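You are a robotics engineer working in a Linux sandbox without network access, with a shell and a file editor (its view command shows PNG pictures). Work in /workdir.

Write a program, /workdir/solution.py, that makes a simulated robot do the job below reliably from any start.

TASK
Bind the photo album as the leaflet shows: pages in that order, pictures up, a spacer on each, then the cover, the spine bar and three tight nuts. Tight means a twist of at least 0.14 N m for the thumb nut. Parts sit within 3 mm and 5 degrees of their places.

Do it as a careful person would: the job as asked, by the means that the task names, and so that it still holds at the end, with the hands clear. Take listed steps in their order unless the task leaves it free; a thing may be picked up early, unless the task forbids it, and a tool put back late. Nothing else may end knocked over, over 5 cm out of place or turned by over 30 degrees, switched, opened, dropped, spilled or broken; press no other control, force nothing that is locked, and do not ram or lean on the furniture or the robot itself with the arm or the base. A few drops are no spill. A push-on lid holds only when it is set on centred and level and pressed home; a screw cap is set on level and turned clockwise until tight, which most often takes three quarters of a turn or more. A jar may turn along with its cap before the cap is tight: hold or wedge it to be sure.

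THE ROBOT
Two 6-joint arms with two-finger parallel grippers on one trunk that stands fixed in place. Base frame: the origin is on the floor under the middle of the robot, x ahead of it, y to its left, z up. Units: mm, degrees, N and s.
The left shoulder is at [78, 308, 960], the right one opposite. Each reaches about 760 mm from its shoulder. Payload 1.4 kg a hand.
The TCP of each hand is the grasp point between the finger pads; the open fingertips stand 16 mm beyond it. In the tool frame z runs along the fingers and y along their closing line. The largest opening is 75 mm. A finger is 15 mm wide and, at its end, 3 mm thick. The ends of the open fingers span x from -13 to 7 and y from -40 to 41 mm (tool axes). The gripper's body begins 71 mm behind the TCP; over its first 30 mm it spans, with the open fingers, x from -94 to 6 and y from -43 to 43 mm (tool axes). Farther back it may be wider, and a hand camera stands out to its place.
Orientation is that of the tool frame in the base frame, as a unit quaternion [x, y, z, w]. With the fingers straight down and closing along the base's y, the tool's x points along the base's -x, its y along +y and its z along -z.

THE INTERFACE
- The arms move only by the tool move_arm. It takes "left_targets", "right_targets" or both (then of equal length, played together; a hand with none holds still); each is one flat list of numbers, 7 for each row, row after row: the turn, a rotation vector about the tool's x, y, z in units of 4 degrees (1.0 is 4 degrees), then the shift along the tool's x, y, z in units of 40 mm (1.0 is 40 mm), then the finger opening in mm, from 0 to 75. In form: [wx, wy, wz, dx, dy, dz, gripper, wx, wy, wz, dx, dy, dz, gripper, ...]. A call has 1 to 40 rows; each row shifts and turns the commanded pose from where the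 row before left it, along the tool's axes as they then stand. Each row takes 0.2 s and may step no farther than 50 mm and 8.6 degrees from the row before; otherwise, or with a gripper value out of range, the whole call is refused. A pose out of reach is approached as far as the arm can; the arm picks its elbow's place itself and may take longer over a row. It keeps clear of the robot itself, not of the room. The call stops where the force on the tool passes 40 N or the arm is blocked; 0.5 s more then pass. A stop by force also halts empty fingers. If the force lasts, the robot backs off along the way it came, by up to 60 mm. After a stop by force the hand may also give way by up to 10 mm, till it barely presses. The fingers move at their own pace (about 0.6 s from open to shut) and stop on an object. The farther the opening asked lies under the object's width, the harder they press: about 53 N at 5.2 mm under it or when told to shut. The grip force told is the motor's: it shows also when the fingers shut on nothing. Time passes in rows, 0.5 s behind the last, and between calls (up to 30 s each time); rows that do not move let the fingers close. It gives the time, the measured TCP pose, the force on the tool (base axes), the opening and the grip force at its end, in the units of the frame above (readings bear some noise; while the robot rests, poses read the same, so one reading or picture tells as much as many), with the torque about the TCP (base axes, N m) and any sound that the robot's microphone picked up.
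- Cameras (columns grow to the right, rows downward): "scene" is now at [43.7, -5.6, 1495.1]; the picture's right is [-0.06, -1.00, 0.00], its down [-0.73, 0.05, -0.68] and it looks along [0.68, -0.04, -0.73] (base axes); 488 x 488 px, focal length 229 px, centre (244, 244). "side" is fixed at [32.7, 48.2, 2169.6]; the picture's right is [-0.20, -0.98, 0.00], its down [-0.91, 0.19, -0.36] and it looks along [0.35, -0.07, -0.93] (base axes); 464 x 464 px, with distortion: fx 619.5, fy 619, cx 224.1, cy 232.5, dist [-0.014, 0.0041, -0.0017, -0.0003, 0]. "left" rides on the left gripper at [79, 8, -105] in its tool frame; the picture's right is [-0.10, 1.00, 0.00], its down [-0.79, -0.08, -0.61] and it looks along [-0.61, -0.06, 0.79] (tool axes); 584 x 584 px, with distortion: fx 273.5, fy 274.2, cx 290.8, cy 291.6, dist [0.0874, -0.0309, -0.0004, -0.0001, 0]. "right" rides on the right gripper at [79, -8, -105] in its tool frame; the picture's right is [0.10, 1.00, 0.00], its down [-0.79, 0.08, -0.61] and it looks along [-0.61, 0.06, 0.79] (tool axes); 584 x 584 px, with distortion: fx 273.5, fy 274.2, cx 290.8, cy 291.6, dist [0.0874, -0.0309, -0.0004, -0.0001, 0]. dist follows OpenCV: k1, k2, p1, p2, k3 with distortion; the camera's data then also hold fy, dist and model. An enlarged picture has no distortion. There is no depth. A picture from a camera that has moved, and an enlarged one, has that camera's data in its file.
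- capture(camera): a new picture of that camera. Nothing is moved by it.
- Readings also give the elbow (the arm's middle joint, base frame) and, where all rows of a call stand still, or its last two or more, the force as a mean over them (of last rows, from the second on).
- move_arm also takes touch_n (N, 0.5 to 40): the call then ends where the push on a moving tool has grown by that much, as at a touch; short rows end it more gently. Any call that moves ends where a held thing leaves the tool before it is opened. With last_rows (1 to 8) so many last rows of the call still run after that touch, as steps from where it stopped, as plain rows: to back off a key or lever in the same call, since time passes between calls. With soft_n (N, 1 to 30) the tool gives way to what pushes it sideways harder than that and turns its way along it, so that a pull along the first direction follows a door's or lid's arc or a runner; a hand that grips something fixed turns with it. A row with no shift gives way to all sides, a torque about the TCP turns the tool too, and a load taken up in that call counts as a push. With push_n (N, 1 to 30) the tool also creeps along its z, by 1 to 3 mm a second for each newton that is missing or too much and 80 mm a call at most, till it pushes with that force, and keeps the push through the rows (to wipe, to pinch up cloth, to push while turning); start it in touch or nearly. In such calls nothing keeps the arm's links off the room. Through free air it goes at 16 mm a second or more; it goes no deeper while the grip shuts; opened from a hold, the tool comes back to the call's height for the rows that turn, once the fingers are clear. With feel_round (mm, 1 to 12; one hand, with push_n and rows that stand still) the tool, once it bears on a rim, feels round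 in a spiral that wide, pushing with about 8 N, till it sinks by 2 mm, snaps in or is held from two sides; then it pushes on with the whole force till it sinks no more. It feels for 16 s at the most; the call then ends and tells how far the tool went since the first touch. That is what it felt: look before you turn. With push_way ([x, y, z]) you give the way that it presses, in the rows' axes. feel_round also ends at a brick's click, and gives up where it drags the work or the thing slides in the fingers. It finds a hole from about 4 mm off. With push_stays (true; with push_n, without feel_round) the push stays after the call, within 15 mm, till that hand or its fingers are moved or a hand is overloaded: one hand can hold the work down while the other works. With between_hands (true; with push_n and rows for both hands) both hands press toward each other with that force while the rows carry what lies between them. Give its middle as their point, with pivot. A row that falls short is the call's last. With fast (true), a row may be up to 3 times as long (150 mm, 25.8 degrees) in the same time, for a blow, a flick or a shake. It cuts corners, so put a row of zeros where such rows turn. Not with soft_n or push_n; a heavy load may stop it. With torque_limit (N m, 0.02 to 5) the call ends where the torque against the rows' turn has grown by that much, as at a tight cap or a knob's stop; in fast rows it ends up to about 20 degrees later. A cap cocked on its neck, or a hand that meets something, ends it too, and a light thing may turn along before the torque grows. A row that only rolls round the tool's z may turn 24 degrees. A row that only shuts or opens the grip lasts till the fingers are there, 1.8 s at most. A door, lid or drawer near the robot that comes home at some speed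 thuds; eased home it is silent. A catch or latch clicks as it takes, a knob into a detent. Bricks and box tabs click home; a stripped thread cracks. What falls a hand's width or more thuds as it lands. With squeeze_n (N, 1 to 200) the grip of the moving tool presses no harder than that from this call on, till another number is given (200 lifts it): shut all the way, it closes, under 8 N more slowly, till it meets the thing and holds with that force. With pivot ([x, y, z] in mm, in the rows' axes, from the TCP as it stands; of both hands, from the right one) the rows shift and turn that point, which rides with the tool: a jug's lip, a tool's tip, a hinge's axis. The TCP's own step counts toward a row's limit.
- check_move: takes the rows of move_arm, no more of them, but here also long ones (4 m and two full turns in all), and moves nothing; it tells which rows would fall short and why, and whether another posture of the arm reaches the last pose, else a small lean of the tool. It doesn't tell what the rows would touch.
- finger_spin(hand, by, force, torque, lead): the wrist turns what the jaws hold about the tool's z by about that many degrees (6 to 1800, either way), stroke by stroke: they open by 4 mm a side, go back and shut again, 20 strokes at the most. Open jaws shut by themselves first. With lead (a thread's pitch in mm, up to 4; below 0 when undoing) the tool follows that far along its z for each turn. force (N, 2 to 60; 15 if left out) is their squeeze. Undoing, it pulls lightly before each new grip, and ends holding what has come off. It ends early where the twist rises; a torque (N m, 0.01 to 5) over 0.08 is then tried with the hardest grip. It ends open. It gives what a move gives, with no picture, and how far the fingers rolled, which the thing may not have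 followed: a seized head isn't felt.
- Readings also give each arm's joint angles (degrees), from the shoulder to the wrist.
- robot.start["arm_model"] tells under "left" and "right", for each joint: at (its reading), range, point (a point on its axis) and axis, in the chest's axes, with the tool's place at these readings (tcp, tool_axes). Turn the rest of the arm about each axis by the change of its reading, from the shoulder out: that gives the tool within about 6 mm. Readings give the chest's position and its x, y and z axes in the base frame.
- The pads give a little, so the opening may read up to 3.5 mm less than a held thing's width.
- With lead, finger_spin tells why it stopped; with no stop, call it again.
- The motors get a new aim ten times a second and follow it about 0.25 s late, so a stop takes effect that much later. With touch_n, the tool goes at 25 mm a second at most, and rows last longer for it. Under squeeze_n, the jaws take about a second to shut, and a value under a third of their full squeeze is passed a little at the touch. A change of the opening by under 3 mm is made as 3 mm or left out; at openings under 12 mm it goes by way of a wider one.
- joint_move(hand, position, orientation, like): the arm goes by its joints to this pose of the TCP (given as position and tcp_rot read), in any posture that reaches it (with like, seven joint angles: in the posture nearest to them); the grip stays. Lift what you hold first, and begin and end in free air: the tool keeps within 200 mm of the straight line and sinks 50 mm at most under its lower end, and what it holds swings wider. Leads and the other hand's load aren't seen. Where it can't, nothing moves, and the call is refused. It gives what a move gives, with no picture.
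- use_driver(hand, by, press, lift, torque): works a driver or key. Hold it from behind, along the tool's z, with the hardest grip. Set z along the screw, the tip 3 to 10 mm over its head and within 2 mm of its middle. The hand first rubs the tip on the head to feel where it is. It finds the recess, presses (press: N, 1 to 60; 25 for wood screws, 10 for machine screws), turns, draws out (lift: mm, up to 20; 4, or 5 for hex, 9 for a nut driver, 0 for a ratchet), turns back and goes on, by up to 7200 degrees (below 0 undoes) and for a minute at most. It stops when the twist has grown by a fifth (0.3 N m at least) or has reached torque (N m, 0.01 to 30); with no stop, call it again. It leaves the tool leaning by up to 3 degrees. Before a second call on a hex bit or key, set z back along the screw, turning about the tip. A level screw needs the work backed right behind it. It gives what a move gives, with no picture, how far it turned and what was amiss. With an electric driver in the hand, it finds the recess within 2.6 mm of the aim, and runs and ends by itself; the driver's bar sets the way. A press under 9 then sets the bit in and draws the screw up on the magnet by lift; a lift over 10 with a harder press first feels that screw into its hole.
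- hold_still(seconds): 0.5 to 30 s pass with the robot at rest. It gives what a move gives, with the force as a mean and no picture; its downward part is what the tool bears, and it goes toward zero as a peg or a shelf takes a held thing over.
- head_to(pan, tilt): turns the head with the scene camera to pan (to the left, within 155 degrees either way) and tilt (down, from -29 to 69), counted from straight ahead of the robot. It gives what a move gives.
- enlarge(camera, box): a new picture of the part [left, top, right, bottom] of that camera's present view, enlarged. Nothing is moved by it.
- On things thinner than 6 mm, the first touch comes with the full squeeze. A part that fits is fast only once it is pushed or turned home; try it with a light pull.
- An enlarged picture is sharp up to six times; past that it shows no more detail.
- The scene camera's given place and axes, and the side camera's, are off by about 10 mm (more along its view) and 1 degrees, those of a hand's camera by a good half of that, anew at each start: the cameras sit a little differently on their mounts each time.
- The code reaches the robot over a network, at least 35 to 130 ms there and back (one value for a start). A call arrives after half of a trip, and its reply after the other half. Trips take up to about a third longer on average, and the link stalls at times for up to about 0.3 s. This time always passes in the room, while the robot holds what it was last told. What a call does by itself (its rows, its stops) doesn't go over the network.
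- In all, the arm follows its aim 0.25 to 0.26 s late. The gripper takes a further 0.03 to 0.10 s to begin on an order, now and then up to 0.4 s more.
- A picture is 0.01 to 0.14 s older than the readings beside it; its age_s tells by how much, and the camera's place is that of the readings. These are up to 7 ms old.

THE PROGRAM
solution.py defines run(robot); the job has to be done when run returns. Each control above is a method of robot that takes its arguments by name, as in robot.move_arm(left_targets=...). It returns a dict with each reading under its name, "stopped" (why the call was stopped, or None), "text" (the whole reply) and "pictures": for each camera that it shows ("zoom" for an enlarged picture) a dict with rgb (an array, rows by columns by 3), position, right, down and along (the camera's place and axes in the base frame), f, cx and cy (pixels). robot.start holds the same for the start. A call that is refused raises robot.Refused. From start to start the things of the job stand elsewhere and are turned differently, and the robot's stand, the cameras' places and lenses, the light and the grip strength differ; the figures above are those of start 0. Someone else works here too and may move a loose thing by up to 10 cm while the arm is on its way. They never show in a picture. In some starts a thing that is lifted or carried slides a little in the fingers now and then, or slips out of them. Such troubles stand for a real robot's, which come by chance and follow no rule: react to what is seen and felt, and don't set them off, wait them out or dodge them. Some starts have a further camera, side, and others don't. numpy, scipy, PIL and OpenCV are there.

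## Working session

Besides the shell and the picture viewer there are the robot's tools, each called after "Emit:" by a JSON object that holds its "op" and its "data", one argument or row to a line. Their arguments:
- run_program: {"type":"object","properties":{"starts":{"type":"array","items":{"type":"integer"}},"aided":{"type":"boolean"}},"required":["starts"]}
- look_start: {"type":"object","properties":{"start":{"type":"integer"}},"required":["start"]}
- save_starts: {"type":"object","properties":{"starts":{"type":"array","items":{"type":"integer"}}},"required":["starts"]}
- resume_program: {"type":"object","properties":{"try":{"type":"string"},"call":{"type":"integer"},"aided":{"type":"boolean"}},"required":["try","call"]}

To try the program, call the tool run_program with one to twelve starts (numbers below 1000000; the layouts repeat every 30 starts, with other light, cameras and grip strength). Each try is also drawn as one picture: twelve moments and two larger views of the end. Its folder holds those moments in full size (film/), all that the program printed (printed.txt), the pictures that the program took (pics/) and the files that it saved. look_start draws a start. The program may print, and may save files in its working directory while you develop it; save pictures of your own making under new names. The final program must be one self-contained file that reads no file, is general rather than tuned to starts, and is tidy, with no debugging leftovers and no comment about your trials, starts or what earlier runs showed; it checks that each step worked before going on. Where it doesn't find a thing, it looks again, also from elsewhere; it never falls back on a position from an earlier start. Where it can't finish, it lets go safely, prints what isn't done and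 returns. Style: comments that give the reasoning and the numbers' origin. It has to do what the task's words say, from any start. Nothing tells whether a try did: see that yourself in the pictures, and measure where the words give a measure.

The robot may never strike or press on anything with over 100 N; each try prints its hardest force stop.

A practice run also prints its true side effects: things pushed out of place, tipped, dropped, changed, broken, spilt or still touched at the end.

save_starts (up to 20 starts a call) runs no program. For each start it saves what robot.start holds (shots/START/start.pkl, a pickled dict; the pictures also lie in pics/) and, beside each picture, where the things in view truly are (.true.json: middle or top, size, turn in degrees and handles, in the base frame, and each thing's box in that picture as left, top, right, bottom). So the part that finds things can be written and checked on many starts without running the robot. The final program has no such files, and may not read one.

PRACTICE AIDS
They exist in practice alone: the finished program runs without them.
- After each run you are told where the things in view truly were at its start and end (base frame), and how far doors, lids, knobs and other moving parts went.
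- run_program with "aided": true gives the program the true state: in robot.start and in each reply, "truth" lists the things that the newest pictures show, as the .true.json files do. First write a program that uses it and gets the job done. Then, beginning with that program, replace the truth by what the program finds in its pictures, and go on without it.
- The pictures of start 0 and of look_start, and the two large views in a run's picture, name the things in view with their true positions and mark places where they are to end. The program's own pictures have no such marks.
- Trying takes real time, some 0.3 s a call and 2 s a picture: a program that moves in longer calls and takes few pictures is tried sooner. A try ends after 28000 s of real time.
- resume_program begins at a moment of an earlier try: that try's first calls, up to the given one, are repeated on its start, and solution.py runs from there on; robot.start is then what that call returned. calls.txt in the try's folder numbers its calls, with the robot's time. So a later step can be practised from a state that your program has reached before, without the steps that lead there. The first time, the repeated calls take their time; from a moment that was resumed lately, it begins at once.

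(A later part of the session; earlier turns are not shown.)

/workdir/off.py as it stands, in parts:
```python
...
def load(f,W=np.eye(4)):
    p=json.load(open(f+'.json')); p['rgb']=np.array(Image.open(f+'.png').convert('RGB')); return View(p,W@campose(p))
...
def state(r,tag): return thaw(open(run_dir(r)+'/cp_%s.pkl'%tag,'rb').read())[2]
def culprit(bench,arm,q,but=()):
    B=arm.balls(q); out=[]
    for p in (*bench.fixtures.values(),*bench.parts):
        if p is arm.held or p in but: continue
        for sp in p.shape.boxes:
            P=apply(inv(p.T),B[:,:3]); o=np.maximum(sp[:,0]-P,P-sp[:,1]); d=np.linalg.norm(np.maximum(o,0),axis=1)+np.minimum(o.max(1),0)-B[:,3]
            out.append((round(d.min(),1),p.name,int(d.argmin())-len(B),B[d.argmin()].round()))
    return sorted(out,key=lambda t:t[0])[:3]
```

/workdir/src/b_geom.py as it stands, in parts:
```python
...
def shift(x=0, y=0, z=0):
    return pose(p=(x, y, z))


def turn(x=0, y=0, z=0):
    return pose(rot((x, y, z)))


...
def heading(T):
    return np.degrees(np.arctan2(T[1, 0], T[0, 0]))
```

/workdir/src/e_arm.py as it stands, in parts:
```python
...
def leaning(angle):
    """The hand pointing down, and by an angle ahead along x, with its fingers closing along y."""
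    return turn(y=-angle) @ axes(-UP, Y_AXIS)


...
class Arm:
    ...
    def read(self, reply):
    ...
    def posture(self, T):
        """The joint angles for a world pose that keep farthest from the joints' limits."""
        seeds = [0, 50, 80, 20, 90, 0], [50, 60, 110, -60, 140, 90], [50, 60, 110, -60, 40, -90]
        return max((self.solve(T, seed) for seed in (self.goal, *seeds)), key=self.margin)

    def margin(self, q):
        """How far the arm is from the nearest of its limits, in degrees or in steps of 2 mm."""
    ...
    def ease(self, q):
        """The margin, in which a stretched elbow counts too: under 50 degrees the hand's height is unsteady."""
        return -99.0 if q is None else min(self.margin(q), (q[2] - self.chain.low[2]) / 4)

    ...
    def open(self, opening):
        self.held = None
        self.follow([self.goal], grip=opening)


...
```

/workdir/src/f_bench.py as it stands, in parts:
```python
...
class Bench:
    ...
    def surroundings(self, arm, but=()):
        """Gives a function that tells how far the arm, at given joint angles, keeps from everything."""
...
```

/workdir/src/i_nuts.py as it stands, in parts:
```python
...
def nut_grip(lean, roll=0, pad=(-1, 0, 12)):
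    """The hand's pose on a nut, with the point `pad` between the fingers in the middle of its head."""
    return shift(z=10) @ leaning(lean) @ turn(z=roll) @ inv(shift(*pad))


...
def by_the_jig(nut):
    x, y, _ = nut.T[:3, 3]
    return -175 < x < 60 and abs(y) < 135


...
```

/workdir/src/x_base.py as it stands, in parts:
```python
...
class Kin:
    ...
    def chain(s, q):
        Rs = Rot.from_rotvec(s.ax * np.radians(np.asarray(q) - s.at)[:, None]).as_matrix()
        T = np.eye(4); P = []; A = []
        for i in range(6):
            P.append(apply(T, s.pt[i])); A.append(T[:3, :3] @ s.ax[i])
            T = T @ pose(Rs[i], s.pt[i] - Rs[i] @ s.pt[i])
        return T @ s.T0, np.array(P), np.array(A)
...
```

View /workdir/v/m.png

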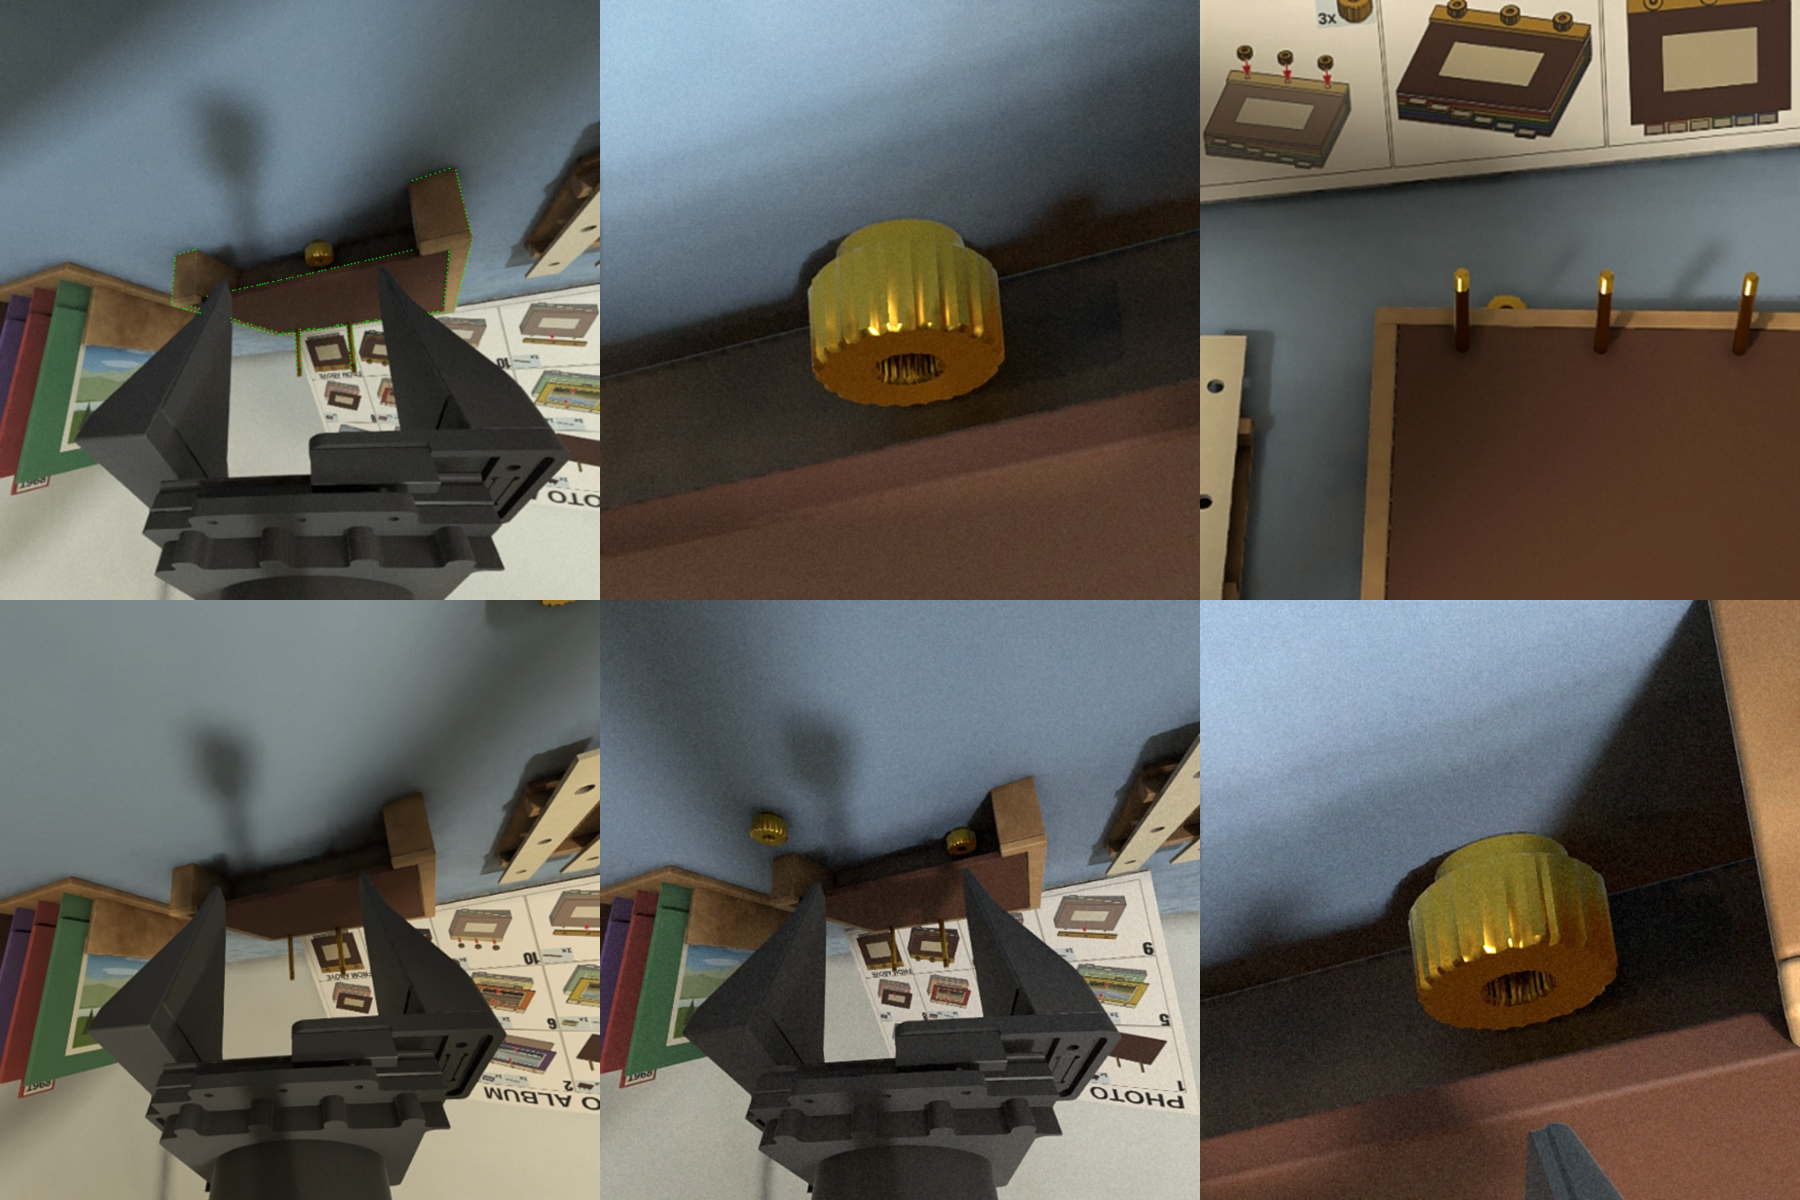

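```bash
cd /workdir; cat > t3.py <<'E'
exec(open('/workdir/off.py').read())
def loadb(r,tag='p0'):
    bench,order=state(r,tag); return bench
E
cat > t.py <<'E'
exec(open('/workdir/t3.py').read())
for r in ('034_start68','034_start88'):
    bench=loadb(r); nut=[n for n in bench.loose_nuts if by_the_jig(n) and abs(n.T[1,3])<70][0]
    print(r,nut.T[:3,3], bench.left.base[:3,3], bench.left.chain.low, bench.left.chain.high)
    for arm in bench.arms:
        room=bench.surroundings(arm,but=[nut]); out=[]
        for lean,roll,h,o in itertools.product((55,60,65,70,75),(60,75,90,105,120,-60,-75,-90,-105,-120),range(-60,61,10),(50,75)):
            R=turn(z=h)@leaning(lean)@turn(z=roll)
            s=-np.sign(R[2,1])
            hand=shift(*nut.T[:3,3]+(5,0,14+1))@R@shift(-0.5,-s*(o/2+2.5),-15.5)
            q=arm.posture(hand)
            if arm.margin(q)>0:
                c=room(q,o)
                out.append((round(min(arm.ease(q),2*c),1),lean,roll,h,o,round(arm.ease(q),1),round(c,1),q.round()))
        for x in sorted(out,key=lambda x:-x[0])[:10]: print(arm.side,*x)
E
time python t.py; python - <<'E'
import json,glob
f=sorted(glob.glob('/workdir/shots/8/*scene*.true.json')+glob.glob('/workdir/shots/8/pics/*scene*.true.json'))[0]
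d=json.load(open(f)); print(json.dumps(d)[:3000])
E
```

```text
034_start68 [-97.89   7.43 -39.99] [-494.71  -10.64 -778.97] [-148.  -88.   20.  -88.    2. -118.] [173. 118. 175.  88. 178. 118.]
left 10.3 70 90 0 75 11.5 5.1 [ 59.  50. 120. -41. 145. -58.]
left 6.9 70 90 0 50 6.9 5.1 [ 60.  52. 120. -43. 145. -58.]
left 5.1 70 90 -10 75 5.1 4.3 [ 58.  49. 128. -56. 135. -68.]
left 4.5 65 90 0 50 16.4 2.3 [ 59.  49. 118. -32. 142. -53.]
left 4.5 65 90 0 75 21.6 2.3 [ 58.  47. 118. -31. 141. -54.]
left 3.7 65 90 -10 50 9.9 1.8 [ 57.  48. 127. -47. 133. -64.]
left 3.7 65 90 -10 75 15.1 1.8 [ 57.  46. 126. -45. 132. -64.]
left 3.1 70 -90 0 75 3.1 3.9 [ 51.  46. 139. -62. 138. 115.]
left 2.1 70 90 -40 75 2.1 1.8 [ 47.  49. 142. -80.  98. -86.]
left 1.9 75 90 0 75 1.9 5.2 [ 60.  54. 121. -53. 148. -64.]
right 7.8 70 -90 0 75 12.0 3.9 [ 62.  53. 112. -35. 147. -60.]
right 7.4 70 -90 0 50 7.4 3.9 [ 63.  55. 111. -36. 147. -59.]
right 5.9 70 -90 10 75 5.9 4.3 [ 61.  51. 120. -50. 137. -69.]
right 4.5 65 -90 0 50 16.9 2.3 [ 62.  52. 110. -26. 143. -55.]
right 4.5 65 -90 0 75 22.1 2.3 [ 61.  50. 110. -24. 143. -55.]
right 3.7 65 -90 10 50 10.7 1.8 [ 60.  50. 119. -41. 135. -65.]
right 3.7 65 -90 10 75 15.9 1.8 [ 60.  48. 118. -39. 134. -66.]
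right 3.6 70 90 0 75 3.6 5.1 [ 55.  47. 132. -54. 140. 114.]
right 3.6 70 -90 40 75 4.0 1.8 [ 51.  50. 136. -74. 101. -88.]
right 3.0 70 90 0 50 3.0 5.1 [ 55.  49. 132. -56. 141. 115.]
034_start88 [-98.2   47.12 -39.98] [-583.3  -111.89 -781.74] [-148.  -88.   20.  -88.    2. -118.] [173. 118. 175.  88. 178. 118.]
left 9.5 70 90 0 50 13.2 4.7 [ 36.  51. 134. -75. 124. -75.]
left 9.5 70 90 0 75 15.7 4.7 [ 35.  49. 135. -72. 124. -75.]
left 7.8 70 90 -10 75 7.8 4.6 [ 32.  49. 139. -80. 111. -81.]
left 6.4 75 -75 30 75 10.7 3.2 [ 36.  47. 133. -59. 152. 107.]
left 4.9 70 90 -10 50 4.9 4.6 [ 32.  52. 139. -83. 112. -81.]
left 4.5 65 90 0 50 24.1 2.3 [ 35.  47. 133. -64. 122. -72.]
left 4.5 65 90 0 75 26.8 2.3 [ 35.  44. 133. -61. 122. -73.]
left 4.2 65 90 -10 50 15.9 2.1 [ 32.  47. 138. -72. 110. -79.]
left 4.2 65 90 -10 75 19.0 2.1 [ 31.  44. 138. -69. 110. -80.]
left 3.6 70 90 10 50 24.5 1.8 [ 39.  51. 128. -63. 136. -67.]
right 6.4 75 -75 30 75 16.9 3.2 [ 55.  66.  88. -48. 115. -70.]
right 6.2 75 -90 30 50 16.4 3.1 [ 57.  70.  86. -50. 116. -85.]
right 6.2 75 -90 30 75 16.5 3.1 [ 57.  68.  86. -48. 116. -85.]
right 5.2 70 -90 30 50 16.1 2.6 [ 57.  67.  85. -41. 115. -83.]
right 5.2 70 -90 30 75 16.0 2.6 [ 56.  66.  84. -39. 115. -83.]
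right 4.6 75 -90 40 50 18.0 2.3 [ 54.  68.  92. -55. 104. -89.]
right 4.6 75 -90 40 75 18.0 2.3 [ 54.  66.  92. -54. 103. -89.]
right 3.7 70 90 0 75 3.7 4.7 [ 56.  64.  83. -26. 142. 114.]
right 3.6 70 90 10 50 12.5 1.8 [ 54.  64.  90. -39. 131. 106.]
right 3.6 70 90 10 75 12.7 1.8 [ 53.  62.  90. -37. 130. 105.]
{"time_s": 0.0, "things": [{"name": "purple album page", "centre": [420.0, -245.0, 824.0], "size": [153.0, 170.0, 5.0], "yaw": 90.0, "tilt": 91, "foot_top_z": [748.0, 901.0], "box": [305, 254, 318, 284]}, {"name": "spacer strip", "centre": [430.0, 173.0, 756.0], "size": [22.0, 170.0, 3.0], "yaw": -90.0, "tilt": 0, "foot_top_z": [755.0, 758.0], "box": [196, 247, 205, 285]}, {"name": "blue album page", "centre": [420.0, -347.0, 824.0], "size": [153.0, 170.0, 5.0], "yaw": 90.0, "tilt": 91, "foot_top_z": [748.0, 901.0], "box": [329, 225, 349, 283]}, {"name": "spacer strip", "centre": [430.0, 217.0, 756.0], "size": [22.0, 170.0, 3.0], "yaw": -90.0, "tilt": 0, "foot_top_z": [755.0, 758.0], "box": [184, 248, 194, 285]}, {"name": "green album page", "centre": [420.0, -177.0, 824.0], "size": [153.0, 170.0, 5.0], "yaw": 90.0, "tilt": 91, "foot_top_z": [748.0, 901.0], "box": [286, 249, 298, 284]}, {"name": "spacer strip", "centre": [430.0, 261.0, 756.0], "size": [22.0, 170.0, 3.0], "yaw": -90.0, "tilt": 0, "foot_top_z": [755.0, 758.0], "box": [173, 248, 184, 286]}, {"name": "yellow album page", "centre": [420.0, -313.0, 824.0], "size": [153.0, 170.0, 5.0], "yaw": 90.0, "tilt": 91, "foot_top_z": [748.0, 901.0], "box": [320, 226, 339, 283]}, {"name": "spacer strip", "centre": [430.0, 305.0, 756.0], "size": [22.0, 170.0, 3.0], "yaw": -90.0, "tilt": 0, "foot_top_z": [755.0, 758.0], "box": [161, 248, 174, 286]}, {"name": "orange album page", "centre": [420.0, -381.0, 824.0], "size":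 [153.0, 170.0, 5.0], "yaw": 90.0, "tilt": 91, "foot_top_z": [748.0, 901.0], "box": [339, 225, 359, 282]}, {"name": "spacer strip", "centre": [430.0, 349.0, 756.0], "size": [22.0, 170.0, 3.0], "yaw": -90.0, "tilt": 0, "foot_top_z": [755.0, 758.0], "box": [150, 249, 164, 287]}, {"name": "red album page", "centre": [420.0, -211.0, 824.0], "size": [153.0, 170.0, 5.0], "yaw": 90.0, "tilt": 91, "foot_top_z": [748.0, 901.0], "box": [295, 251, 308, 284]}, {"name": "spacer strip", "centre": [430.0, 393.0, 756.0], "size": [22.0, 170.0, 3.0], "yaw": -90.0, "tilt": 0, "foot_top_z": [755.0, 758.0], "box": [138, 249, 153, 287]}, {"name": "album front cover", "centre": [420.0, -280.0, 818.0], "size": [140.0, 170.0, 5.0], "yaw": 90.0, "tilt": 90, "foot_top_z": [748.0, 888.0], "box": [315, 231, 329, 283]}, {"name": "spine bar", "centre": [430.0, 437.0, 758.0], "size": [22.0, 170.0, 6.0], "yaw": -90.0, "tilt": 0, "foot_top_z": [755.0, 761.0], "box": [126, 249, 143, 287]}, {"name": "thumb nut", "centre": [296.0, 311.0, 747.0], "size": [20.0, 20.0, 14.0], "yaw": 70.0, "tilt": 0, "foot_top_z": [740.0, 754.0]}, {"name": "thumb nut", "centre": [248.0, 252.0, 747.0], "size": [20.0, 20.0, 14.0], "yaw": 44.0, "tilt": 0, "foot_top_z": [740.0, 754.0], "box": [172, 308, 178, 315]}]}
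real	0m58.539s
user	0m57.771s
sys	0m0.056s
```

```bash
cd /workdir; cat > t.py <<'E'
exec(open('/workdir/t3.py').read())
for r in ('034_start75',):
    bench=loadb(r); nut=[n for n in bench.loose_nuts if by_the_jig(n)][0]
    print(r,nut.T[:3,3], bench.left.base[:3,3], bench.fixtures['leaflet'].T[:3,3], heading(bench.fixtures['leaflet'].T))
    for arm in bench.arms:
        room=bench.surroundings(arm,but=[nut]); out=[]
        for lean,roll,h in itertools.product((-20,-10,0,10,20,30,40),(0,180,-15,15,165,195),range(-180,180,15)):
            hand=shift(*nut.T[:3,3])@turn(z=h)@nut_grip(lean,roll,(0,0,13))
            q=arm.posture(hand)
            if arm.margin(q)>-5:
                c=room(q,27)
                out.append((round(min(arm.ease(q),2*c+5),1),lean,roll,h,round(arm.ease(q),1),round(c,1),q.round(),culprit(bench,arm,q,[nut])[0]))
        for x in sorted(out,key=lambda x:-x[0])[:14]: print(arm.side,*x)
E
time python t.py
```

```text
034_start75 [ 38.39  39.27 -40.  ] [-550.72   45.45 -786.06] [120.68  92.78 -35.68] -81.81278089898599
left -14.1 40 -15 -45 8.5 -9.5 [25. 69. 54. 24. 76. -1.] (np.float64(-15.8), 'jig', -105, array([  8.,  13., -16.,   3.]))
left -15.2 40 -15 -30 9.8 -10.1 [27. 67. 59. 20. 87. 13.] (np.float64(-11.7), 'jig', -93, array([ 12.,   8., -11.,   4.]))
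left -15.2 40 -15 -15 9.7 -10.1 [30. 67. 59. 21. 98. 26.] (np.float64(-15.0), 'jig', -37, array([-3., -1., 40., 16.]))
left -17.2 40 0 -60 6.6 -11.1 [ 24.  72.  46.  32.  66. -29.] (np.float64(-21.9), 'jig', -107, array([ -1.,  26., -20.,   3.]))
left -18.2 40 0 -30 9.7 -11.6 [29. 67. 59. 20. 87. -2.] (np.float64(-19.0), 'jig', -93, array([  5.,  11., -18.,   4.]))
left -18.9 40 0 -45 9.0 -11.9 [ 26.  68.  56.  23.  76. -15.] (np.float64(-20.4), 'jig', -105, array([  2.,  19., -23.,   3.]))
left -19.0 40 0 -15 9.1 -12.0 [31. 68. 56. 23. 98. 12.] (np.float64(-15.0), 'jig', -79, array([  9.,   4., -12.,   4.]))
left -19.0 40 0 0 6.9 -12.0 [ 33.  71.  48.  31. 109.  26.] (np.float64(-12.0), 'jig', -15, array([-109.,   39.,   12.,   24.]))
left -20.1 40 -15 0 8.2 -12.5 [ 32.  69.  53.  28. 108.  40.] (np.float64(-16.5), 'jig', -66, array([  7.,  80., -12.,   6.]))
left -20.1 40 15 -60 8.0 -12.5 [ 25.  70.  52.  29.  67. -43.] (np.float64(-22.3), 'jig', -95, array([ -6.,  36., -21.,   4.]))
left -20.1 40 15 -15 8.8 -12.5 [32. 68. 55. 23. 99. -2.] (np.float64(-21.8), 'jig', -79, array([  2.,   8., -19.,   4.]))
left -20.1 40 15 0 5.8 -12.5 [ 34.  74.  43.  34. 109.  12.] (np.float64(-16.5), 'jig', -67, array([  7.,  -2., -12.,   6.]))
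left -21.4 40 -15 15 4.2 -13.2 [ 34.  76.  37.  44. 117.  56.] (np.float64(-21.9), 'jig', -78, array([  2.,  70., -19.,   4.]))
left -21.6 40 15 -75 3.6 -13.3 [ 23.  78.  34.  45.  58. -59.] (np.float64(-22.3), 'jig', -95, array([ -5.,  47., -21.,   4.]))
right -8.6 30 15 45 7.2 -6.8 [28. 69. 49. 31. 82. -0.] (np.float64(-14.1), 'jig', -104, array([  9.,  67., -15.,   3.]))
right -9.5 30 15 60 4.7 -7.2 [ 27.  74.  39.  39.  74. -15.] (np.float64(-18.6), 'jig', -116, array([  4.,  60., -20.,   3.]))
right -10.1 30 0 75 1.8 -7.5 [ 27.  79.  27.  50.  68. -44.] (np.float64(-22.2), 'jig', -104, array([ -3.,  40., -21.,   3.]))
right -10.7 30 0 -15 1.2 -7.9 [ 35.  80.  25.  52. 112.  45.] (np.float64(-12.8), 'jig', -37, array([-3., -5., 38., 16.]))
right -11.4 30 0 0 5.8 -8.2 [ 33.  71.  43.  37. 106.  29.] (np.float64(-8.2), 'jig', -24, array([ 0., 66., 60., 20.]))
right -12.4 30 -15 0 4.5 -8.7 [ 35.  74.  38.  40. 106.  15.] (np.float64(-11.4), 'jig', -66, array([10., 80., -7.,  6.]))
right -13.2 30 0 60 6.0 -9.1 [ 28.  71.  44.  36.  75. -29.] (np.float64(-22.2), 'jig', -104, array([ -2.,  51., -21.,   3.]))
right -13.2 30 15 -15 4.6 -9.1 [ 34.  74.  38.  45. 112.  59.] (np.float64(-17.3), 'jig', -79, array([  4.,   8., -14.,   4.]))
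right -13.3 40 0 90 1.2 -9.1 [ 24.  82.  25.  53.  54. -61.] (np.float64(-21.9), 'jig', -106, array([ -2.,  31., -20.,   3.]))
right -13.4 40 -15 90 5.0 -9.2 [ 24.  74.  40.  45.  54. -76.] (np.float64(-22.3), 'jig', -94, array([ -2.,  20., -21.,   4.]))
right -13.9 30 15 30 8.3 -9.4 [30. 67. 53. 27. 90. 14.] (np.float64(-8.7), 'jig', -92, array([ 15.,  73., -10.,   4.]))
right -14.0 30 0 45 7.6 -9.5 [ 29.  68.  51.  30.  82. -14.] (np.float64(-20.8), 'jig', -104, array([  3.,  61., -21.,   3.]))
right -14.0 30 15 0 7.3 -9.5 [ 33.  69.  49.  34. 105.  44.] (np.float64(-11.4), 'jig', -67, array([10., -2., -7.,  6.]))
right -14.6 30 -15 60 7.4 -9.8 [ 29.  68.  50.  33.  75. -43.] (np.float64(-23.0), 'jig', -92, array([ -6.,  40., -21.,   4.]))
real	0m39.967s
user	0m39.799s
sys	0m0.044s
```

```bash
cd /workdir; cat > t.py <<'E'
exec(open('/workdir/t3.py').read())
for r in ('034_start75',):
    bench=loadb(r); nut=[n for n in bench.loose_nuts if by_the_jig(n)][0]
    for arm in bench.arms:
        room=bench.surroundings(arm,but=[nut]); out=[]
        for lean,roll,h in itertools.product((15,20,25,30,35,45,55),(0,-10,10,-20,20,30,-30,180,160,200),range(-90,91,10)):
            hand=shift(*nut.T[:3,3]+(0,0,1))@turn(z=h)@nut_grip(lean,roll,(3,0,14))
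            q=arm.posture(hand)
            if arm.margin(q)>0:
                c=room(q,27)
                out.append((round(min(arm.ease(q),2*c+5),1),lean,roll,h,round(arm.ease(q),1),round(c,1),round(np.degrees(np.arcsin(hand[2,1]))),q.round(),culprit(bench,arm,q,[nut])[0]))
        for x in sorted(out,key=lambda x:-x[0])[:14]: print(arm.side,*x)
E
sed -i 's/B=arm.balls(q); out/B=arm.balls(q,27); out/' off.py; time python t.py
```

```text
left 0.5 35 -30 -40 5.2 -2.2 -17 [25. 74. 41. 37. 80. 17.] (np.float64(-2.2), 'jig', -79, array([22., 33., -2.,  4.]))
left -1.8 35 -30 -50 2.1 -3.4 -17 [24. 80. 28. 45. 74.  8.] (np.float64(-3.4), 'jig', -26, array([ 4., 56., 66., 20.]))
left -4.6 35 -20 -40 5.0 -4.8 -11 [26. 74. 40. 37. 80.  8.] (np.float64(-4.8), 'jig', -79, array([20., 33., -3.,  4.]))
left -6.0 35 -20 -50 2.5 -5.5 -11 [25. 79. 30. 44. 74. -2.] (np.float64(-5.5), 'jig', -79, array([19., 37., -3.,  4.]))
left -7.5 35 0 -10 4.4 -6.3 0 [ 31.  75.  38.  40. 100.  17.] (np.float64(-6.3), 'jig', -25, array([-5., 47., 60., 20.]))
left -8.8 35 -10 0 3.5 -6.9 -6 [ 31.  77.  34.  44. 106.  36.] (np.float64(-6.9), 'jig', -66, array([17., 58., -1.,  6.]))
left -8.8 35 10 -10 3.7 -6.9 6 [ 32.  77.  35.  41. 101.   8.] (np.float64(-6.9), 'jig', -67, array([14., 24., -1.,  6.]))
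left -9.3 30 -30 -20 1.8 -7.2 -14 [27. 80. 27. 49. 92. 36.] (np.float64(-7.2), 'jig', -25, array([ 5., 59., 62., 20.]))
left -9.3 35 -10 -40 5.1 -7.2 -6 [27. 74. 40. 37. 81. -2.] (np.float64(-7.2), 'jig', -79, array([17., 34., -5.,  4.]))
left -9.6 30 -30 -10 2.0 -7.3 -14 [28. 79. 28. 50. 97. 45.] (np.float64(-7.3), 'jig', -66, array([17., 60., -3.,  6.]))
left -9.6 30 -30 0 0.6 -7.3 -14 [ 29.  82.  22.  55. 102.  55.] (np.float64(-7.3), 'jig', -66, array([14., 56., -3.,  6.]))
left -10.3 35 -10 -50 3.2 -7.7 -6 [ 26.  78.  33.  42.  74. -11.] (np.float64(-7.7), 'jig', -79, array([17., 38., -5.,  4.]))
left -10.5 35 0 0 1.6 -7.8 0 [ 32.  81.  26.  48. 106.  27.] (np.float64(-7.8), 'jig', -24, array([-6., 66., 60., 20.]))
left -10.5 35 -20 0 5.1 -7.7 -11 [ 31.  74.  40.  41. 105.  45.] (np.float64(-7.7), 'jig', -66, array([14., 58., -3.,  6.]))
right 3.7 25 30 30 4.3 -0.6 12 [28. 74. 37. 41. 89. 28.] (np.float64(-0.6), 'jig', -26, array([18., -8., 60., 20.]))
right 2.7 30 30 40 7.6 -1.1 14 [27. 68. 50. 30. 84. 19.] (np.float64(-1.1), 'jig', -25, array([14.,  9., 62., 20.]))
right 2.5 25 30 40 2.5 1.5 12 [28. 77. 30. 46. 85. 18.] (np.float64(1.5), 'jig', -78, array([26., 49., -1.,  4.]))
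right 1.9 30 30 50 5.9 -1.5 14 [27. 71. 44. 35. 78.  9.] (np.float64(-1.5), 'jig', -78, array([23., 44., -1.,  4.]))
right 1.8 25 20 30 3.4 -1.6 8 [29. 75. 34. 43. 89. 19.] (np.float64(-1.6), 'jig', -36, array([16., 54., 47., 16.]))
right 0.6 30 30 60 3.1 -2.2 14 [26. 77. 32. 43. 74. -1.] (np.float64(-2.2), 'jig', -78, array([22., 42., -1.,  4.]))
right 0.2 25 20 40 2.0 -2.4 8 [29. 78. 28. 47. 85.  9.] (np.float64(-2.4), 'jig', -36, array([14., 50., 47., 16.]))
right -0.4 25 10 10 2.4 -2.7 4 [31. 77. 30. 47. 99. 29.] (np.float64(-2.7), 'jig', -26, array([12.,  5., 64., 20.]))
right -1.2 25 20 20 4.0 -3.1 8 [30. 74. 36. 43. 94. 28.] (np.float64(-3.1), 'jig', -26, array([14., -2., 62., 20.]))
right -1.4 35 30 70 3.8 -3.2 17 [ 24.  76.  35.  40.  66. -11.] (np.float64(-3.2), 'jig', -78, array([21., 37., -2.,  4.]))
right -1.6 25 10 0 0.7 -3.3 4 [ 32.  80.  23.  52. 103.  39.] (np.float64(-3.3), 'jig', -26, array([ 6., 10., 64., 20.]))
right -1.7 30 20 40 7.4 -3.3 10 [28. 68. 49. 30. 84.  9.] (np.float64(-3.3), 'jig', -36, array([ 9., 45., 46., 16.]))
right -1.8 35 30 60 7.3 -3.4 17 [25. 70. 49. 29. 71. -0.] (np.float64(-3.4), 'jig', -78, array([21., 40., -2.,  4.]))
right -1.9 30 0 -10 2.8 -3.4 0 [ 34.  77.  31.  47. 110.  40.] (np.float64(-3.4), 'jig', -67, array([19., 23.,  2.,  6.]))
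real	0m47.215s
user	0m37.993s
sys	0m0.046s
```

```bash
cd /workdir; ./lg 034_start77 | awk '/=== NUT 0/{f=1} f' | grep -v "^  File\|^    \|^Traceback" | cut -c1-200 | head -120
```

```text
=== NUT 0 clock 828.4 call 620
sweeps [('left', -20, -50), ('right', 80, -25)]
fasten 0 right 80.0 -25.0
fetch nut right [-237.24  127.91  -40.  ] 8.0 60
  locate nut [0.6] [-0.02  0.01 -0.   -0.31  3.36  0.33] [0.28 0.28 0.01 0.4  0.83 0.53] #229
at grasp [ 0.12 -0.04  0.05  0.59 -0.07 -0.45] [-2.2 -3.1  0.9]
shut 19.1 16.0 [-0.06 -0.   -0.31  0.72  1.92  1.02] [-1.5 -3.3  1.8]
  locate nut [0.73] [ 0.07  0.02 -0.   -0.25 -0.28 -0.07] [0.56 0.57 0.01 0.47 0.93 0.29] #230
nut lifted 19.1 [-6.25  0.2  20.63]
  fix right 0.56 [ 0.05  0.   -0.02 -0.5   0.48  0.17] [0.14 0.28 0.19 0.67 0.42 0.42] #231
  locate nut [0.8] [-0.06  0.03 -0.    0.09  0.03 -0.04] [0.56 0.54 0.01 0.73 0.46 0.26] #232
  nut at [-2.15  0.34 71.61] [0.12 0.76 0.26]
  fix right 0.52 [ 0.01  0.    0.03 -0.07  0.03 -0.41] [0.12 0.25 0.19 0.65 0.43 0.34] #233
  locate nut [0.8] [ 0.05  0.06 -0.   -0.09 -0.02  0.04] [0.56 0.54 0.01 0.73 0.46 0.25] #234
  nut at [ 1.6   0.56 58.25] [0.11 0.14 0.29]
peck 0 [-0.41 -0.02 45.74] [2.3 1.1 1.4]
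  fix right 0.54 [ 0.   -0.    0.01  0.19 -0.12  0.77] [0.21 0.24 0.2  0.84 0.79 0.45] #235
  locate nut [0.81] [ 0.   -0.02 -0.    0.15  0.13  0.  ] [0.57 0.53 0.01 0.72 0.45 0.24] #236
  nut at [-0.29 -0.35 45.91] [-0.01 -0.15  0.09]
stroke 0 stops 0 turned 52 0.15 [ -0.09 -58.44  45.91] [ 1.2 -1.7 -1.2] [ 0.06 -0.01  0.07] 18.9 15.9
  locate nut [0.72] [ 0.    0.    0.    2.24 -0.04  0.29] [0.01 0.01 0.01 0.13 0.69 0.21] #237
  hold [-0.23  0.16 -0.86]
stroke 1 stops 0 turned 105 0.44 [  2.15 -58.49  46.05] [-9.7 -6.8 -0.1] [ 0.11 -0.01  0.11] 18.9 16.9
  hold [-2.09 -2.08 -4.92]
stroke 2 stops 0 turned 104 0.73 [  2.15 -58.49  45.76] [-11.9  -9.4   0.7] [0.14 0.01 0.1 ] 19.3 16.2
  hold [-4.01 -1.41 -4.17]
stroke 3 stops 0 turned 105 1.02 [  2.15 -58.49  45.47] [-2.5 -3.5 -0.2] [ 0.02 -0.01  0.06] 18.9 16.6
  hold [4.2  0.98 2.67]
stroke 4 stops 0 turned 105 1.31 [  2.15 -58.49  45.18] [9.3 7.5 3.4] [-0.08  0.1  -0.07] 19.1 16.2
  locate nut [0.71] [-0.    0.   -0.    1.8   0.35  0.52] [0.01 0.01 0.01 0.13 0.7  0.2 ] #238
  hold [-0.54 -0.11  0.59]
stroke 5 stops 0 turned 105 1.6 [  3.94 -58.13  45.41] [-10.5  -8.1  -0.2] [ 0.17 -0.07  0.13] 18.9 16.4
  hold [-2.17 -0.07 -3.28]
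stroke 6 stops 0 turned 104 1.89 [  3.94 -58.13  45.12] [-9.4 -7.   0.5] [ 0.09 -0.05  0.12] 19.1 15.8
  hold [ 1.27 -1.6  -1.92]
stroke 7 stops 0 turned 104 2.18 [  3.94 -58.13  44.83] [7.3 4.2 0. ] [-0.01  0.13  0.08] 18.9 16.5
  hold [ 4.93  2.76 10.86]
  MISGRIP 0.0
  locate nut [0.65] [-0.    0.   -0.    0.79  0.55  0.17] [0.01 0.01 0.01 0.11 0.68 0.25] #239
  hold [ 0.38 -0.05  5.96]
  MISGRIP 0.0
  locate nut [0.67] [-0.   -0.   -0.   -0.64  0.49 -0.03] [0.01 0.01 0.01 0.11 0.68 0.25] #240
  hold [-1.81  1.09 -0.39]
stroke 8 stops 0 turned 105 2.47 [  4.09 -57.09  44.68] [-10.5  -9.2   0.7] [0.04 0.   0.14] 19.1 16.2
  locate nut [0.7] [ 0.   -0.    0.   -0.81 -0.12 -0.94] [0.01 0.01 0.01 0.13 0.69 0.22] #241
  hold [ 1.26 -0.05 -0.63]
stroke 9 stops 0 turned 104 2.76 [  3.28 -57.21  43.45] [-10.   -9.2   0.3] [0.02 0.06 0.13] 18.9 16.6
  hold [-1.49 -0.65 -1.63]
stroke 10 stops 0 turned 104 3.05 [  3.28 -57.21  43.16] [2.5 0.2 0.5] [0.04 0.   0.09] 19.1 16.8
  hold [-2.78 -2.03 -1.76]
stroke 11 stops 0 turned 105 3.34 [  3.28 -57.21  42.87] [-9.5 -9.3  0.9] [0.01 0.03 0.07] 18.9 17.0
  hold [0.95 2.2  6.91]
TEXT 742 move_arm ['stopped in row 5 (right hand): the held thing left the tool; the commanded pose is now the measured one']
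STOPPED right stopped in row 5 (right hand): the held thing left the tool; the commanded pose is now the measured one [-0.6 -0.7  1.3] 0.8
TROUBLE Traceback (most recent call last):
<run_path>.Trouble: the nut has slipped from the right hand
 #242
sweeps [('left', -20, -50), ('right', 80, -25)]
fasten 0 right 80.0 -25.0
  locate nut [0.54] [-0.   -0.    0.   -0.51  0.24 -1.64] [0.01 0.01 0.01 0.86 0.32 1.06] #243
  fix right 0.61 [-0.02  0.01  0.06 -0.54 -0.26  0.16] [0.17 0.25 0.2  0.84 0.81 0.58] #244
  locate nut [0.64] [-0.    0.   -0.    0.27 -0.69  1.22] [0.01 0.01 0.01 0.57 0.37 0.33] #245
  hold [-2.38 -0.5  -2.99]
stroke 0 stops 0 turned 105 3.63 [ -0.25 -58.45  42.24] [-11.4  -9.2   0. ] [ 0.11 -0.04  0.1 ] 19.3 16.2
  locate nut [0.73] [0.   0.   0.   2.12 0.17 0.66] [0.01 0.01 0.01 0.13 0.68 0.21] #246
  hold [-1.6  -0.44 -0.78]
stroke 1 stops 0 turned 105 3.92 [  1.87 -58.28  42.61] [5.1 2.8 0.1] [0.11 0.08 0.11] 18.9 16.4
  hold [-1.55 -1.11 -2.25]
stroke 2 stops 0 turned 105 4.21 [  1.87 -58.28  42.32] [-10.1  -8.    1. ] [ 0.07 -0.06  0.1 ] 18.9 16.3
  hold [ 1.   -0.09 -1.61]
stroke 3 stops 0 turned 105 4.5 [  1.87 -58.28  42.03] [-10.6  -8.4  -0.5] [0.12 0.02 0.11] 19.1 16.2
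  hold [-0.38 -0.77 -1.7 ]
stroke 4 stops 0 turned 105 4.79 [  1.87 -58.28  41.73] [-3.3 -3.6  1.1] [0.05 0.02 0.07] 18.9 16.3
  locate nut [0.7] [0.   0.   0.   0.34 0.29 0.2 ] [0.01 0.01 0.01 0.12 0.69 0.21] #247
  hold [-1.93 -0.67 -5.72]
stroke 5 stops 0 turned 104 5.08 [  2.22 -57.99  41.64] [ 0.8  1.2 -0.9] [0.02 0.06 0.08] 19.3 16.1
  hold [-2.17 -2.49 -5.12]
stroke 6 stops 0 turned 105 5.37 [  2.22 -57.99  41.35] [-13.4  -9.6  -0.3] [ 0.14 -0.07  0.21] 18.9 15.9
  hold [2.37 0.96 2.42]
stroke 7 stops 0 turned 104 5.66 [  2.22 -57.99  41.06] [-9.2 -7.9  0.3] [-0.02 -0.06  0.19] 18.9 41.9
  hold [0.11 0.53 7.6 ]
stroke 8 stops 0 turned 104 5.95 [  2.22 -57.99  40.77] [-12.1 -10.1  -0.6] [ 0.13 -0.05  0.24] 18.3 42.3
  locate nut [0.72] [ 0.    0.    0.    0.18  0.15 -0.04] [0.01 0.01 0.01 0.12 0.71 0.2 ] #248
  hold [-1.83  0.2   0.38]
TEXT 820 move_arm ['stopped in row 7 (right hand): the torque grew by the amount asked; the commanded pose is now the measured one']
STOPPED right stopped in row 7 (right hand): the torque grew by the amount asked; the commanded pose is now the measured one [-3.2 -1.3 -2.5] 18.5
stroke 9 stops 1 turned 46 6.08 [  2.4  -57.84  40.44] [-1.4 -0.9 -1.3] [ 0.06  0.02 -0.06] 18.5 39.9
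  hold [ 0.95 -0.97  2.39]
STOPPED right stopped in row 1 (right hand): the held thing left the tool; the commanded pose is now the measured one [-0.4 -0.3 -0.3] 0.0
TROUBLE Traceback (most recent call last):
<run_path>.Trouble: the right arm was stopped
 #249
sweeps [('left', -20, -50), ('right', 80, -25)]
fasten 0 right 80.0 -25.0
  locate nut [0.52] [ 0.   -0.    0.   -0.12  0.21 -0.5 ] [0.01 0.01 0.01 0.86 0.3  1.07] #250
  fix right 0.56 [ 0.02  0.01 -0.02 -0.57 -0.   -0.31] [0.17 0.24 0.21 0.88 0.87 0.59] #251
  locate nut [0.66] [-0.    0.    0.    0.47 -0.36 -0.12] [0.01 0.01 0.01 0.59 0.35 0.34] #252
  hold [-0.76 -0.08 -2.27]
STOPPED right stopped in row 3 (right hand): the torque grew by the amount asked; the commanded pose is now the measured one [-7.4 -1.2 -0.2] 18.7
stroke 0 stops 1 turned 14 6.12 [  0.35 -58.16  39.39] [-2.6 -1.2 -0.1] [ 0.02  0.1  -0.1 ] 18.7 39.5
  locate nut [0.71] [-0.    0.   -0.    0.42  0.3   0.27] [0.01 0.01 0.01 0.14 0.72 0.19] #253
  hold [-1.28 -1.19 -6.16]
STOPPED right stopped in row 4 (right hand): the torque grew by the amount asked; the commanded pose is now the measured one [-10.1  -2.7   1.2] 18.7
stroke 1 stops 2 turned 17 6.17 [  0.76 -57.85  39.62] [-4.  -1.3  1. ] [ 0.01  0.   -0.11] 18.7 41.8
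  fix right 0.52 [ 0.01 -0.    0.03 -0.36 -0.35  0.22] [0.17 0.24 0.21 0.92 1.02 0.41] #254
  locate nut [0.76] [ 0.   -0.   -0.   -0.88 -0.42 -0.16] [0.01 0.01 0.01 0.71 0.44 0.23] #255
  nut at [ -0.12 -58.28  39.41]
CHECKPOINT n1 call 861 real 2652
=== NUT 1 clock 828.4 call 861
sweeps [('left', 10, -70), ('right', 70, -5)]
fasten 1 left 10.0 -70.0
fetch nut left [-289.19  234.87  -40.  ] 8.0 -75
  locate nut [0.58] [ 0.05  0.02  0.   -0.76  0.49  0.56] [0.28 0.29 0.01 0.21 0.97 0.51] #256
at grasp [ 0.13 -0.43 -0.02  0.23  0.1   0.52] [-0.3 -0.3 -3.9]
shut 19.1 16.1 [ 0.17 -0.57 -0.24  0.37  0.14  0.64] [-2.1 -1.5  0.2]
  locate nut [0.74] [-0.14  0.45 -0.   -0.22  0.01  1.1 ] [0.55 0.59 0.01 0.26 1.13 0.29] #257
nut lifted 19.1 [-8.79 -0.12 19.54]
  fix left 0.59 [-0.14 -0.05  0.05 -0.18  0.2   1.32] [0.18 0.24 0.21 0.45 0.24 0.27] #258
  locate nut [0.81] [-0.17  0.15  0.   -0.09  0.04  0.04] [0.56 0.54 0.01 0.78 0.52 0.24] #259
  nut at [-2.72 -0.34 70.59] [-0.48  0.16  0.12]
```

```bash
cd /workdir; cat src/x4.py src/x5.py src/x6.py build.py; head -c 1500 runs/034_start77/calls.txt; ls runs/034_start77 | grep -v "^d[0-9]"
```

```text
def nut_grip(heading, lean=40):
    return shift(z=10) @ turn(z=heading) @ leaning(lean) @ shift(1, 0, -12)
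def truth(robot):
    return [(t['centre'], t['yaw'], t['tilt']) + tuple((k, v) for k, v in t.items() if k not in ('name', 'centre', 'yaw', 'tilt', 'size', 'foot_top_z', 'box')) for t in robot.last.get('truth', []) if 'nut' in t['name']][:1]
def run(robot):
    robot = Proxy(robot)
    try:
        bench, order = restore(robot)
        arm = bench.left
        nut = Part('nut', NUT, shift(-216, 91, TABLE)); bench.parts.append(nut)
        G = nut_grip(-105)
        arm.grip = 38
        bench.travel(arm, shift(z=40) @ nut.T @ G)
        bench.locate([bench.look(arm, nut.middle, margin=22)], [nut], doubt((.3, .3, .01), (4, 4, 2)), rounds=3)
        grasp(arm, nut, G, 40 * UP, 20)
        bench.locate([bench.look(arm, nut.middle, margin=18)], [nut], doubt((1, 1, .01), 4), rounds=2)
        arm.take(nut)
        arm.line(shift(z=50) @ arm.hand)
        def hand(height, heading): return shift(z=height) @ turn(z=heading + 105) @ inv(nut.in_hand)
        def report(tag): log(tag, nut.T[:3, 3], 'F', arm.force, 'T', arm.torque, arm.opening, arm.reply['left_grip_force'], truth(robot), [l for l in arm.reply['text'].splitlines() if 'sound' in l or 'hear' in l])
        A, B = 15, -85
        bench.travel(arm, hand(TIP + 20, A))
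        for h in (20, 7):
            arm.rebase(); arm.line(hand(TIP + h, A), step=20)
            own = bench.look(arm, np.vstack([POSTS + (0, 0, 70), POSTS]), margin=15)
            bench.fix(arm, own)
            own = bench.look(arm, nut.middle, margin=18)
            bench.locate([own], [nut], doubt((1, 1, .01), 1.5), rounds=2)
            report('hover')
        along = rot((0, 0, A))[:, 0]
        for k, s in enumerate((0, 0, 1, -1, 2, -2, 0, 3, -3)):
            for h in (9, 2.5, -5)[k == 0:]:
                arm.rebase(); arm.line(shift(*s * along) @ hand(TIP + h, A), step=20)
                report('peck %d %d' % (s, h))
            if nut.T[2, 3] < TIP - 2: break
        arm.line(hand(TIP - 9, A), step=20); report('deeper')
        dump('nut', bench.look(arm, (0, 0, 50), margin=18), [nut.thing])
        report('seated')
        z = nut.T[2, 3]
        for k in range(34):
            arm.line(*[hand(z - (3 if k < 3 else 0.3), a) for a in np.linspace(A, B, 14)[1:]], step=40, spin=7.9, torque_limit=0.25)
            report('stroke %d' % k)
            if arm.reply['stopped']: log(arm.reply['text'])
            arm.set_grip(28)
            arm.held = None
            h = heading(nut.T @ turn(z=-105))
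            arm.line(*[hand(z, a) for a in np.linspace(h, A, 14)[1:]], step=40, spin=7.9)
            arm.rebase(); arm.line(hand(z, A))
            if k < 4 or k % 4 == 0:
                bench.fix(arm, bench.look(arm, np.vstack([POSTS + (0, 0, 70), POSTS]), margin=15))
                nut.T = shift(z=z)
                bench.locate([bench.look(arm, (0, 0, z + 5), margin=18)], [nut], doubt((1, 1, .01), 1.5), rounds=2)
                z = nut.T[2, 3]
                report('open')
                if z < 30 or truth(robot)[0][0][2] < 800: break
            else: z -= 0.28
            arm.set_grip(0, squeeze_n=20)
            arm.held = nut; arm.carry_load()
        arm.set_grip(30); arm.held = None; arm.line(shift(z=40) @ arm.hand); bench.park(arm)
        dump('scene', bench.look(points=(0, 0, 50), margin=25))
    except Exception:
        log(traceback.format_exc())
import re
def run(robot):
    robot = Proxy(robot)
    out = []
    try:
        arm = Arm(robot, 'right'); ch = arm.chain
        rng = np.random.default_rng(2); Arm(robot, 'left').follow([PARKED])
        q0 = arm.q
        def ok(q): return q is not None and np.minimum(q - ch.low, ch.high - q).min() > 2
        while len(out) < 400:
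            kind = len(out) % 4
            R = turn(z=rng.uniform(-30, 60)) @ turn(y=rng.uniform(0, 25) if kind < 3 else rng.uniform(20, 90)) @ turn(x=rng.choice([0, 180, 90, 0]) + rng.uniform(-10, 10)) @ axes(X_AXIS, UP)
            if kind == 2: P, d = (rng.uniform(200, 420), rng.uniform(-200, 150), 1010), (0, 0, -7.0)
            elif kind == 3: P, d = (340, rng.uniform(-500, 150), rng.uniform(740, 850)), (-7.0, 0, 0)
            else: P, d = (490, rng.uniform(-200, 150), rng.uniform(780, 900)), (-7.0, 0, 0)
            q = ch.solve(shift(*P) @ R, np.array([40, 55, 110, -40, 120, 90 * np.sign(R[2, 1]) * min(1, 2 * abs(R[2, 1]))]))
            if not ok(q): continue
            mid = np.array([q[0], 25, 75, 20, 90, q[5] / 2])
            qs = [q0 + (mid - q0) * k / 4 for k in range(1, 5)] + [mid + (q - mid) * k / 6 for k in range(1, 7)]
            for k in range(1, 31):
                q = ch.solve(shift(*(np.array(P) + k * np.array(d))) @ R, qs[-1])
                if not ok(q): break
                qs.append(q)
            if len(qs) < 24: continue
            rows = []; last = arm.reading
            for q in qs:
                T = ch.links(q)[0]; D = inv(last) @ T; last = T
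                rows += [float(v) for v in (*rotvec(D[:3, :3]) / 4, *D[:3, 3] / 40, 10)]
            try: text = robot.check_move(right_targets=rows)['text']
            except robot.Refused as e: text = 'refused ' + str(e)
            out.append((np.array(qs), text))
    except Exception:
        log(traceback.format_exc())
    pickle.dump(out, open('probe.pkl', 'wb'))
def run(robot):
    robot = Proxy(robot)
    try:
        bench, order = restore(robot)
        arm = bench.left
        eye = bench.head[:3, 3]
        at = apply(arm.base, (480, 0, 1050))
        best = max((axes(np.cross(eye - at, d), s * (eye - at)) for d in ((1, 0, 0), (1, 1, 0), (1, -1, 0), (-1, 1, 0), (-1, 0, 0), (-1, -1, 0), (0, 1, 0), (0, -1, 0)) for s in (1, -1)), key=lambda R: arm.margin(arm.posture(shift(*at) @ R)))
        arm.grip = 30
        bench.travel(arm, shift(*at) @ best)
        arm.refresh()
        dump('hand', bench.look(points=apply(arm.hand, [(0, 0, 16), (-100, 0, -170), (100, 0, -130)]), margin=10))
        dump('hand', bench.look(points=apply(arm.hand, [(0, 0, 16), (-95, 0, -90)]), margin=10))
        log(arm.hand)
        checkpoint('hand', bench, order)
    except Exception:
        log(traceback.format_exc())
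#!/usr/bin/env python
"""build.py [x_main.py [checkpoint.pkl]] -> solution.py ; build.py final"""
import sys, glob, base64, re
src = ''.join(open(f).read() for f in sorted(glob.glob('/workdir/src/[a-j]_*.py')))
a = sys.argv[1:]
if a[:1] == ['final']:
    src = ''.join(l for l in src.splitlines(True) if not l.rstrip().endswith('# dev')).rstrip() + '\n'
else:
    src += open('/workdir/src/dev.py').read()
    if len(a) > 1: src += 'RESUME = %r\n' % base64.b64encode(open(a[1], 'rb').read())
    src += open('/workdir/src/' + a[0]).read()
compile(src, 'solution.py', 'exec')
open('/workdir/solution.py', 'w').write(src)
1 1.6 s move_arm
2 2.5 s move_arm
3 3.6 s head_to
4 3.7 s capture
5 3.8 s enlarge
6 3.9 s enlarge
7 3.9 s enlarge
8 7.0 s enlarge
9 8.2 s move_arm
10 9.2 s move_arm
11 9.3 s enlarge
12 9.4 s enlarge
13 9.4 s enlarge
14 10.1 s enlarge
15 10.9 s enlarge
16 12.2 s enlarge
17 13.7 s enlarge
18 19.2 s move_arm
19 20.3 s hold_still
20 20.4 s enlarge
21 21.5 s hold_still
22 21.6 s capture
23 22.9 s hold_still
24 22.9 s enlarge
25 24.6 s move_arm
26 25.7 s hold_still
27 25.7 s enlarge
28 27.6 s move_arm
29 28.6 s hold_still
30 28.7 s enlarge
31 34.8 s move_arm
32 40.3 s move_arm
33 41.3 s hold_still
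34 41.4 s enlarge
35 42.6 s hold_still
36 42.7 s capture
37 43.9 s hold_still
38 44.0 s enlarge
39 45.9 s move_arm
40 47.0 s hold_still
41 47.0 s enlarge
42 48.9 s move_arm
43 49.9 s hold_still
44 50.0 s enlarge
45 57.2 s move_arm
46 57.2 s enlarge
47 57.3 s enlarge
48 57.4 s enlarge
49 58.9 s enlarge
50 59.0 s enlarge
51 59.2 s enlarge
52 64.4 s move_arm
53 65.5 s hold_still
54 65.5 s enlarge
55 66.9 s move_arm
56 68.3 s move_arm
57 69.0 s move_arm
58 70.2 s move_arm
59 75.8 s move_arm
60 79.1 s move_arm
61 79.2 s enlarge
62 85.6 s move_arm
63 86.6 s hold_still
64 87.7 s hold_still
65 87.8 s enlarge
66 89.2 s move_arm
67 90.0 s move_arm
68 91.3 s move_arm
69 92.2 s move_arm
70 93.0 s move_arm
71 93.8 s move_arm
72 94.6 s move_arm
73 95.4 s move_arm
74 96.9 s move_arm
75 97.9 s move_arm
76 99.0 s hold_still
77 100.3 s move_arm
78 105.8 s move_arm
79 108.7 s move_arm
80 109.8 s hold_still
calls.txt
cp_n1.pkl
cp_n2.pkl
cp_n3.pkl
cp_n4.pkl
cp_n5.pkl
cp_n6.pkl
cp_p0.pkl
cp_p1.pkl
cp_p10.pkl
cp_p11.pkl
cp_p12.pkl
cp_p13.pkl
cp_p14.pkl
cp_p2.pkl
cp_p3.pkl
cp_p4.pkl
cp_p5.pkl
cp_p6.pkl
cp_p7.pkl
cp_p8.pkl
cp_p9.pkl
cp_ready.pkl
film
film.png
log.txt
pics
printed.txt
solution.py
```

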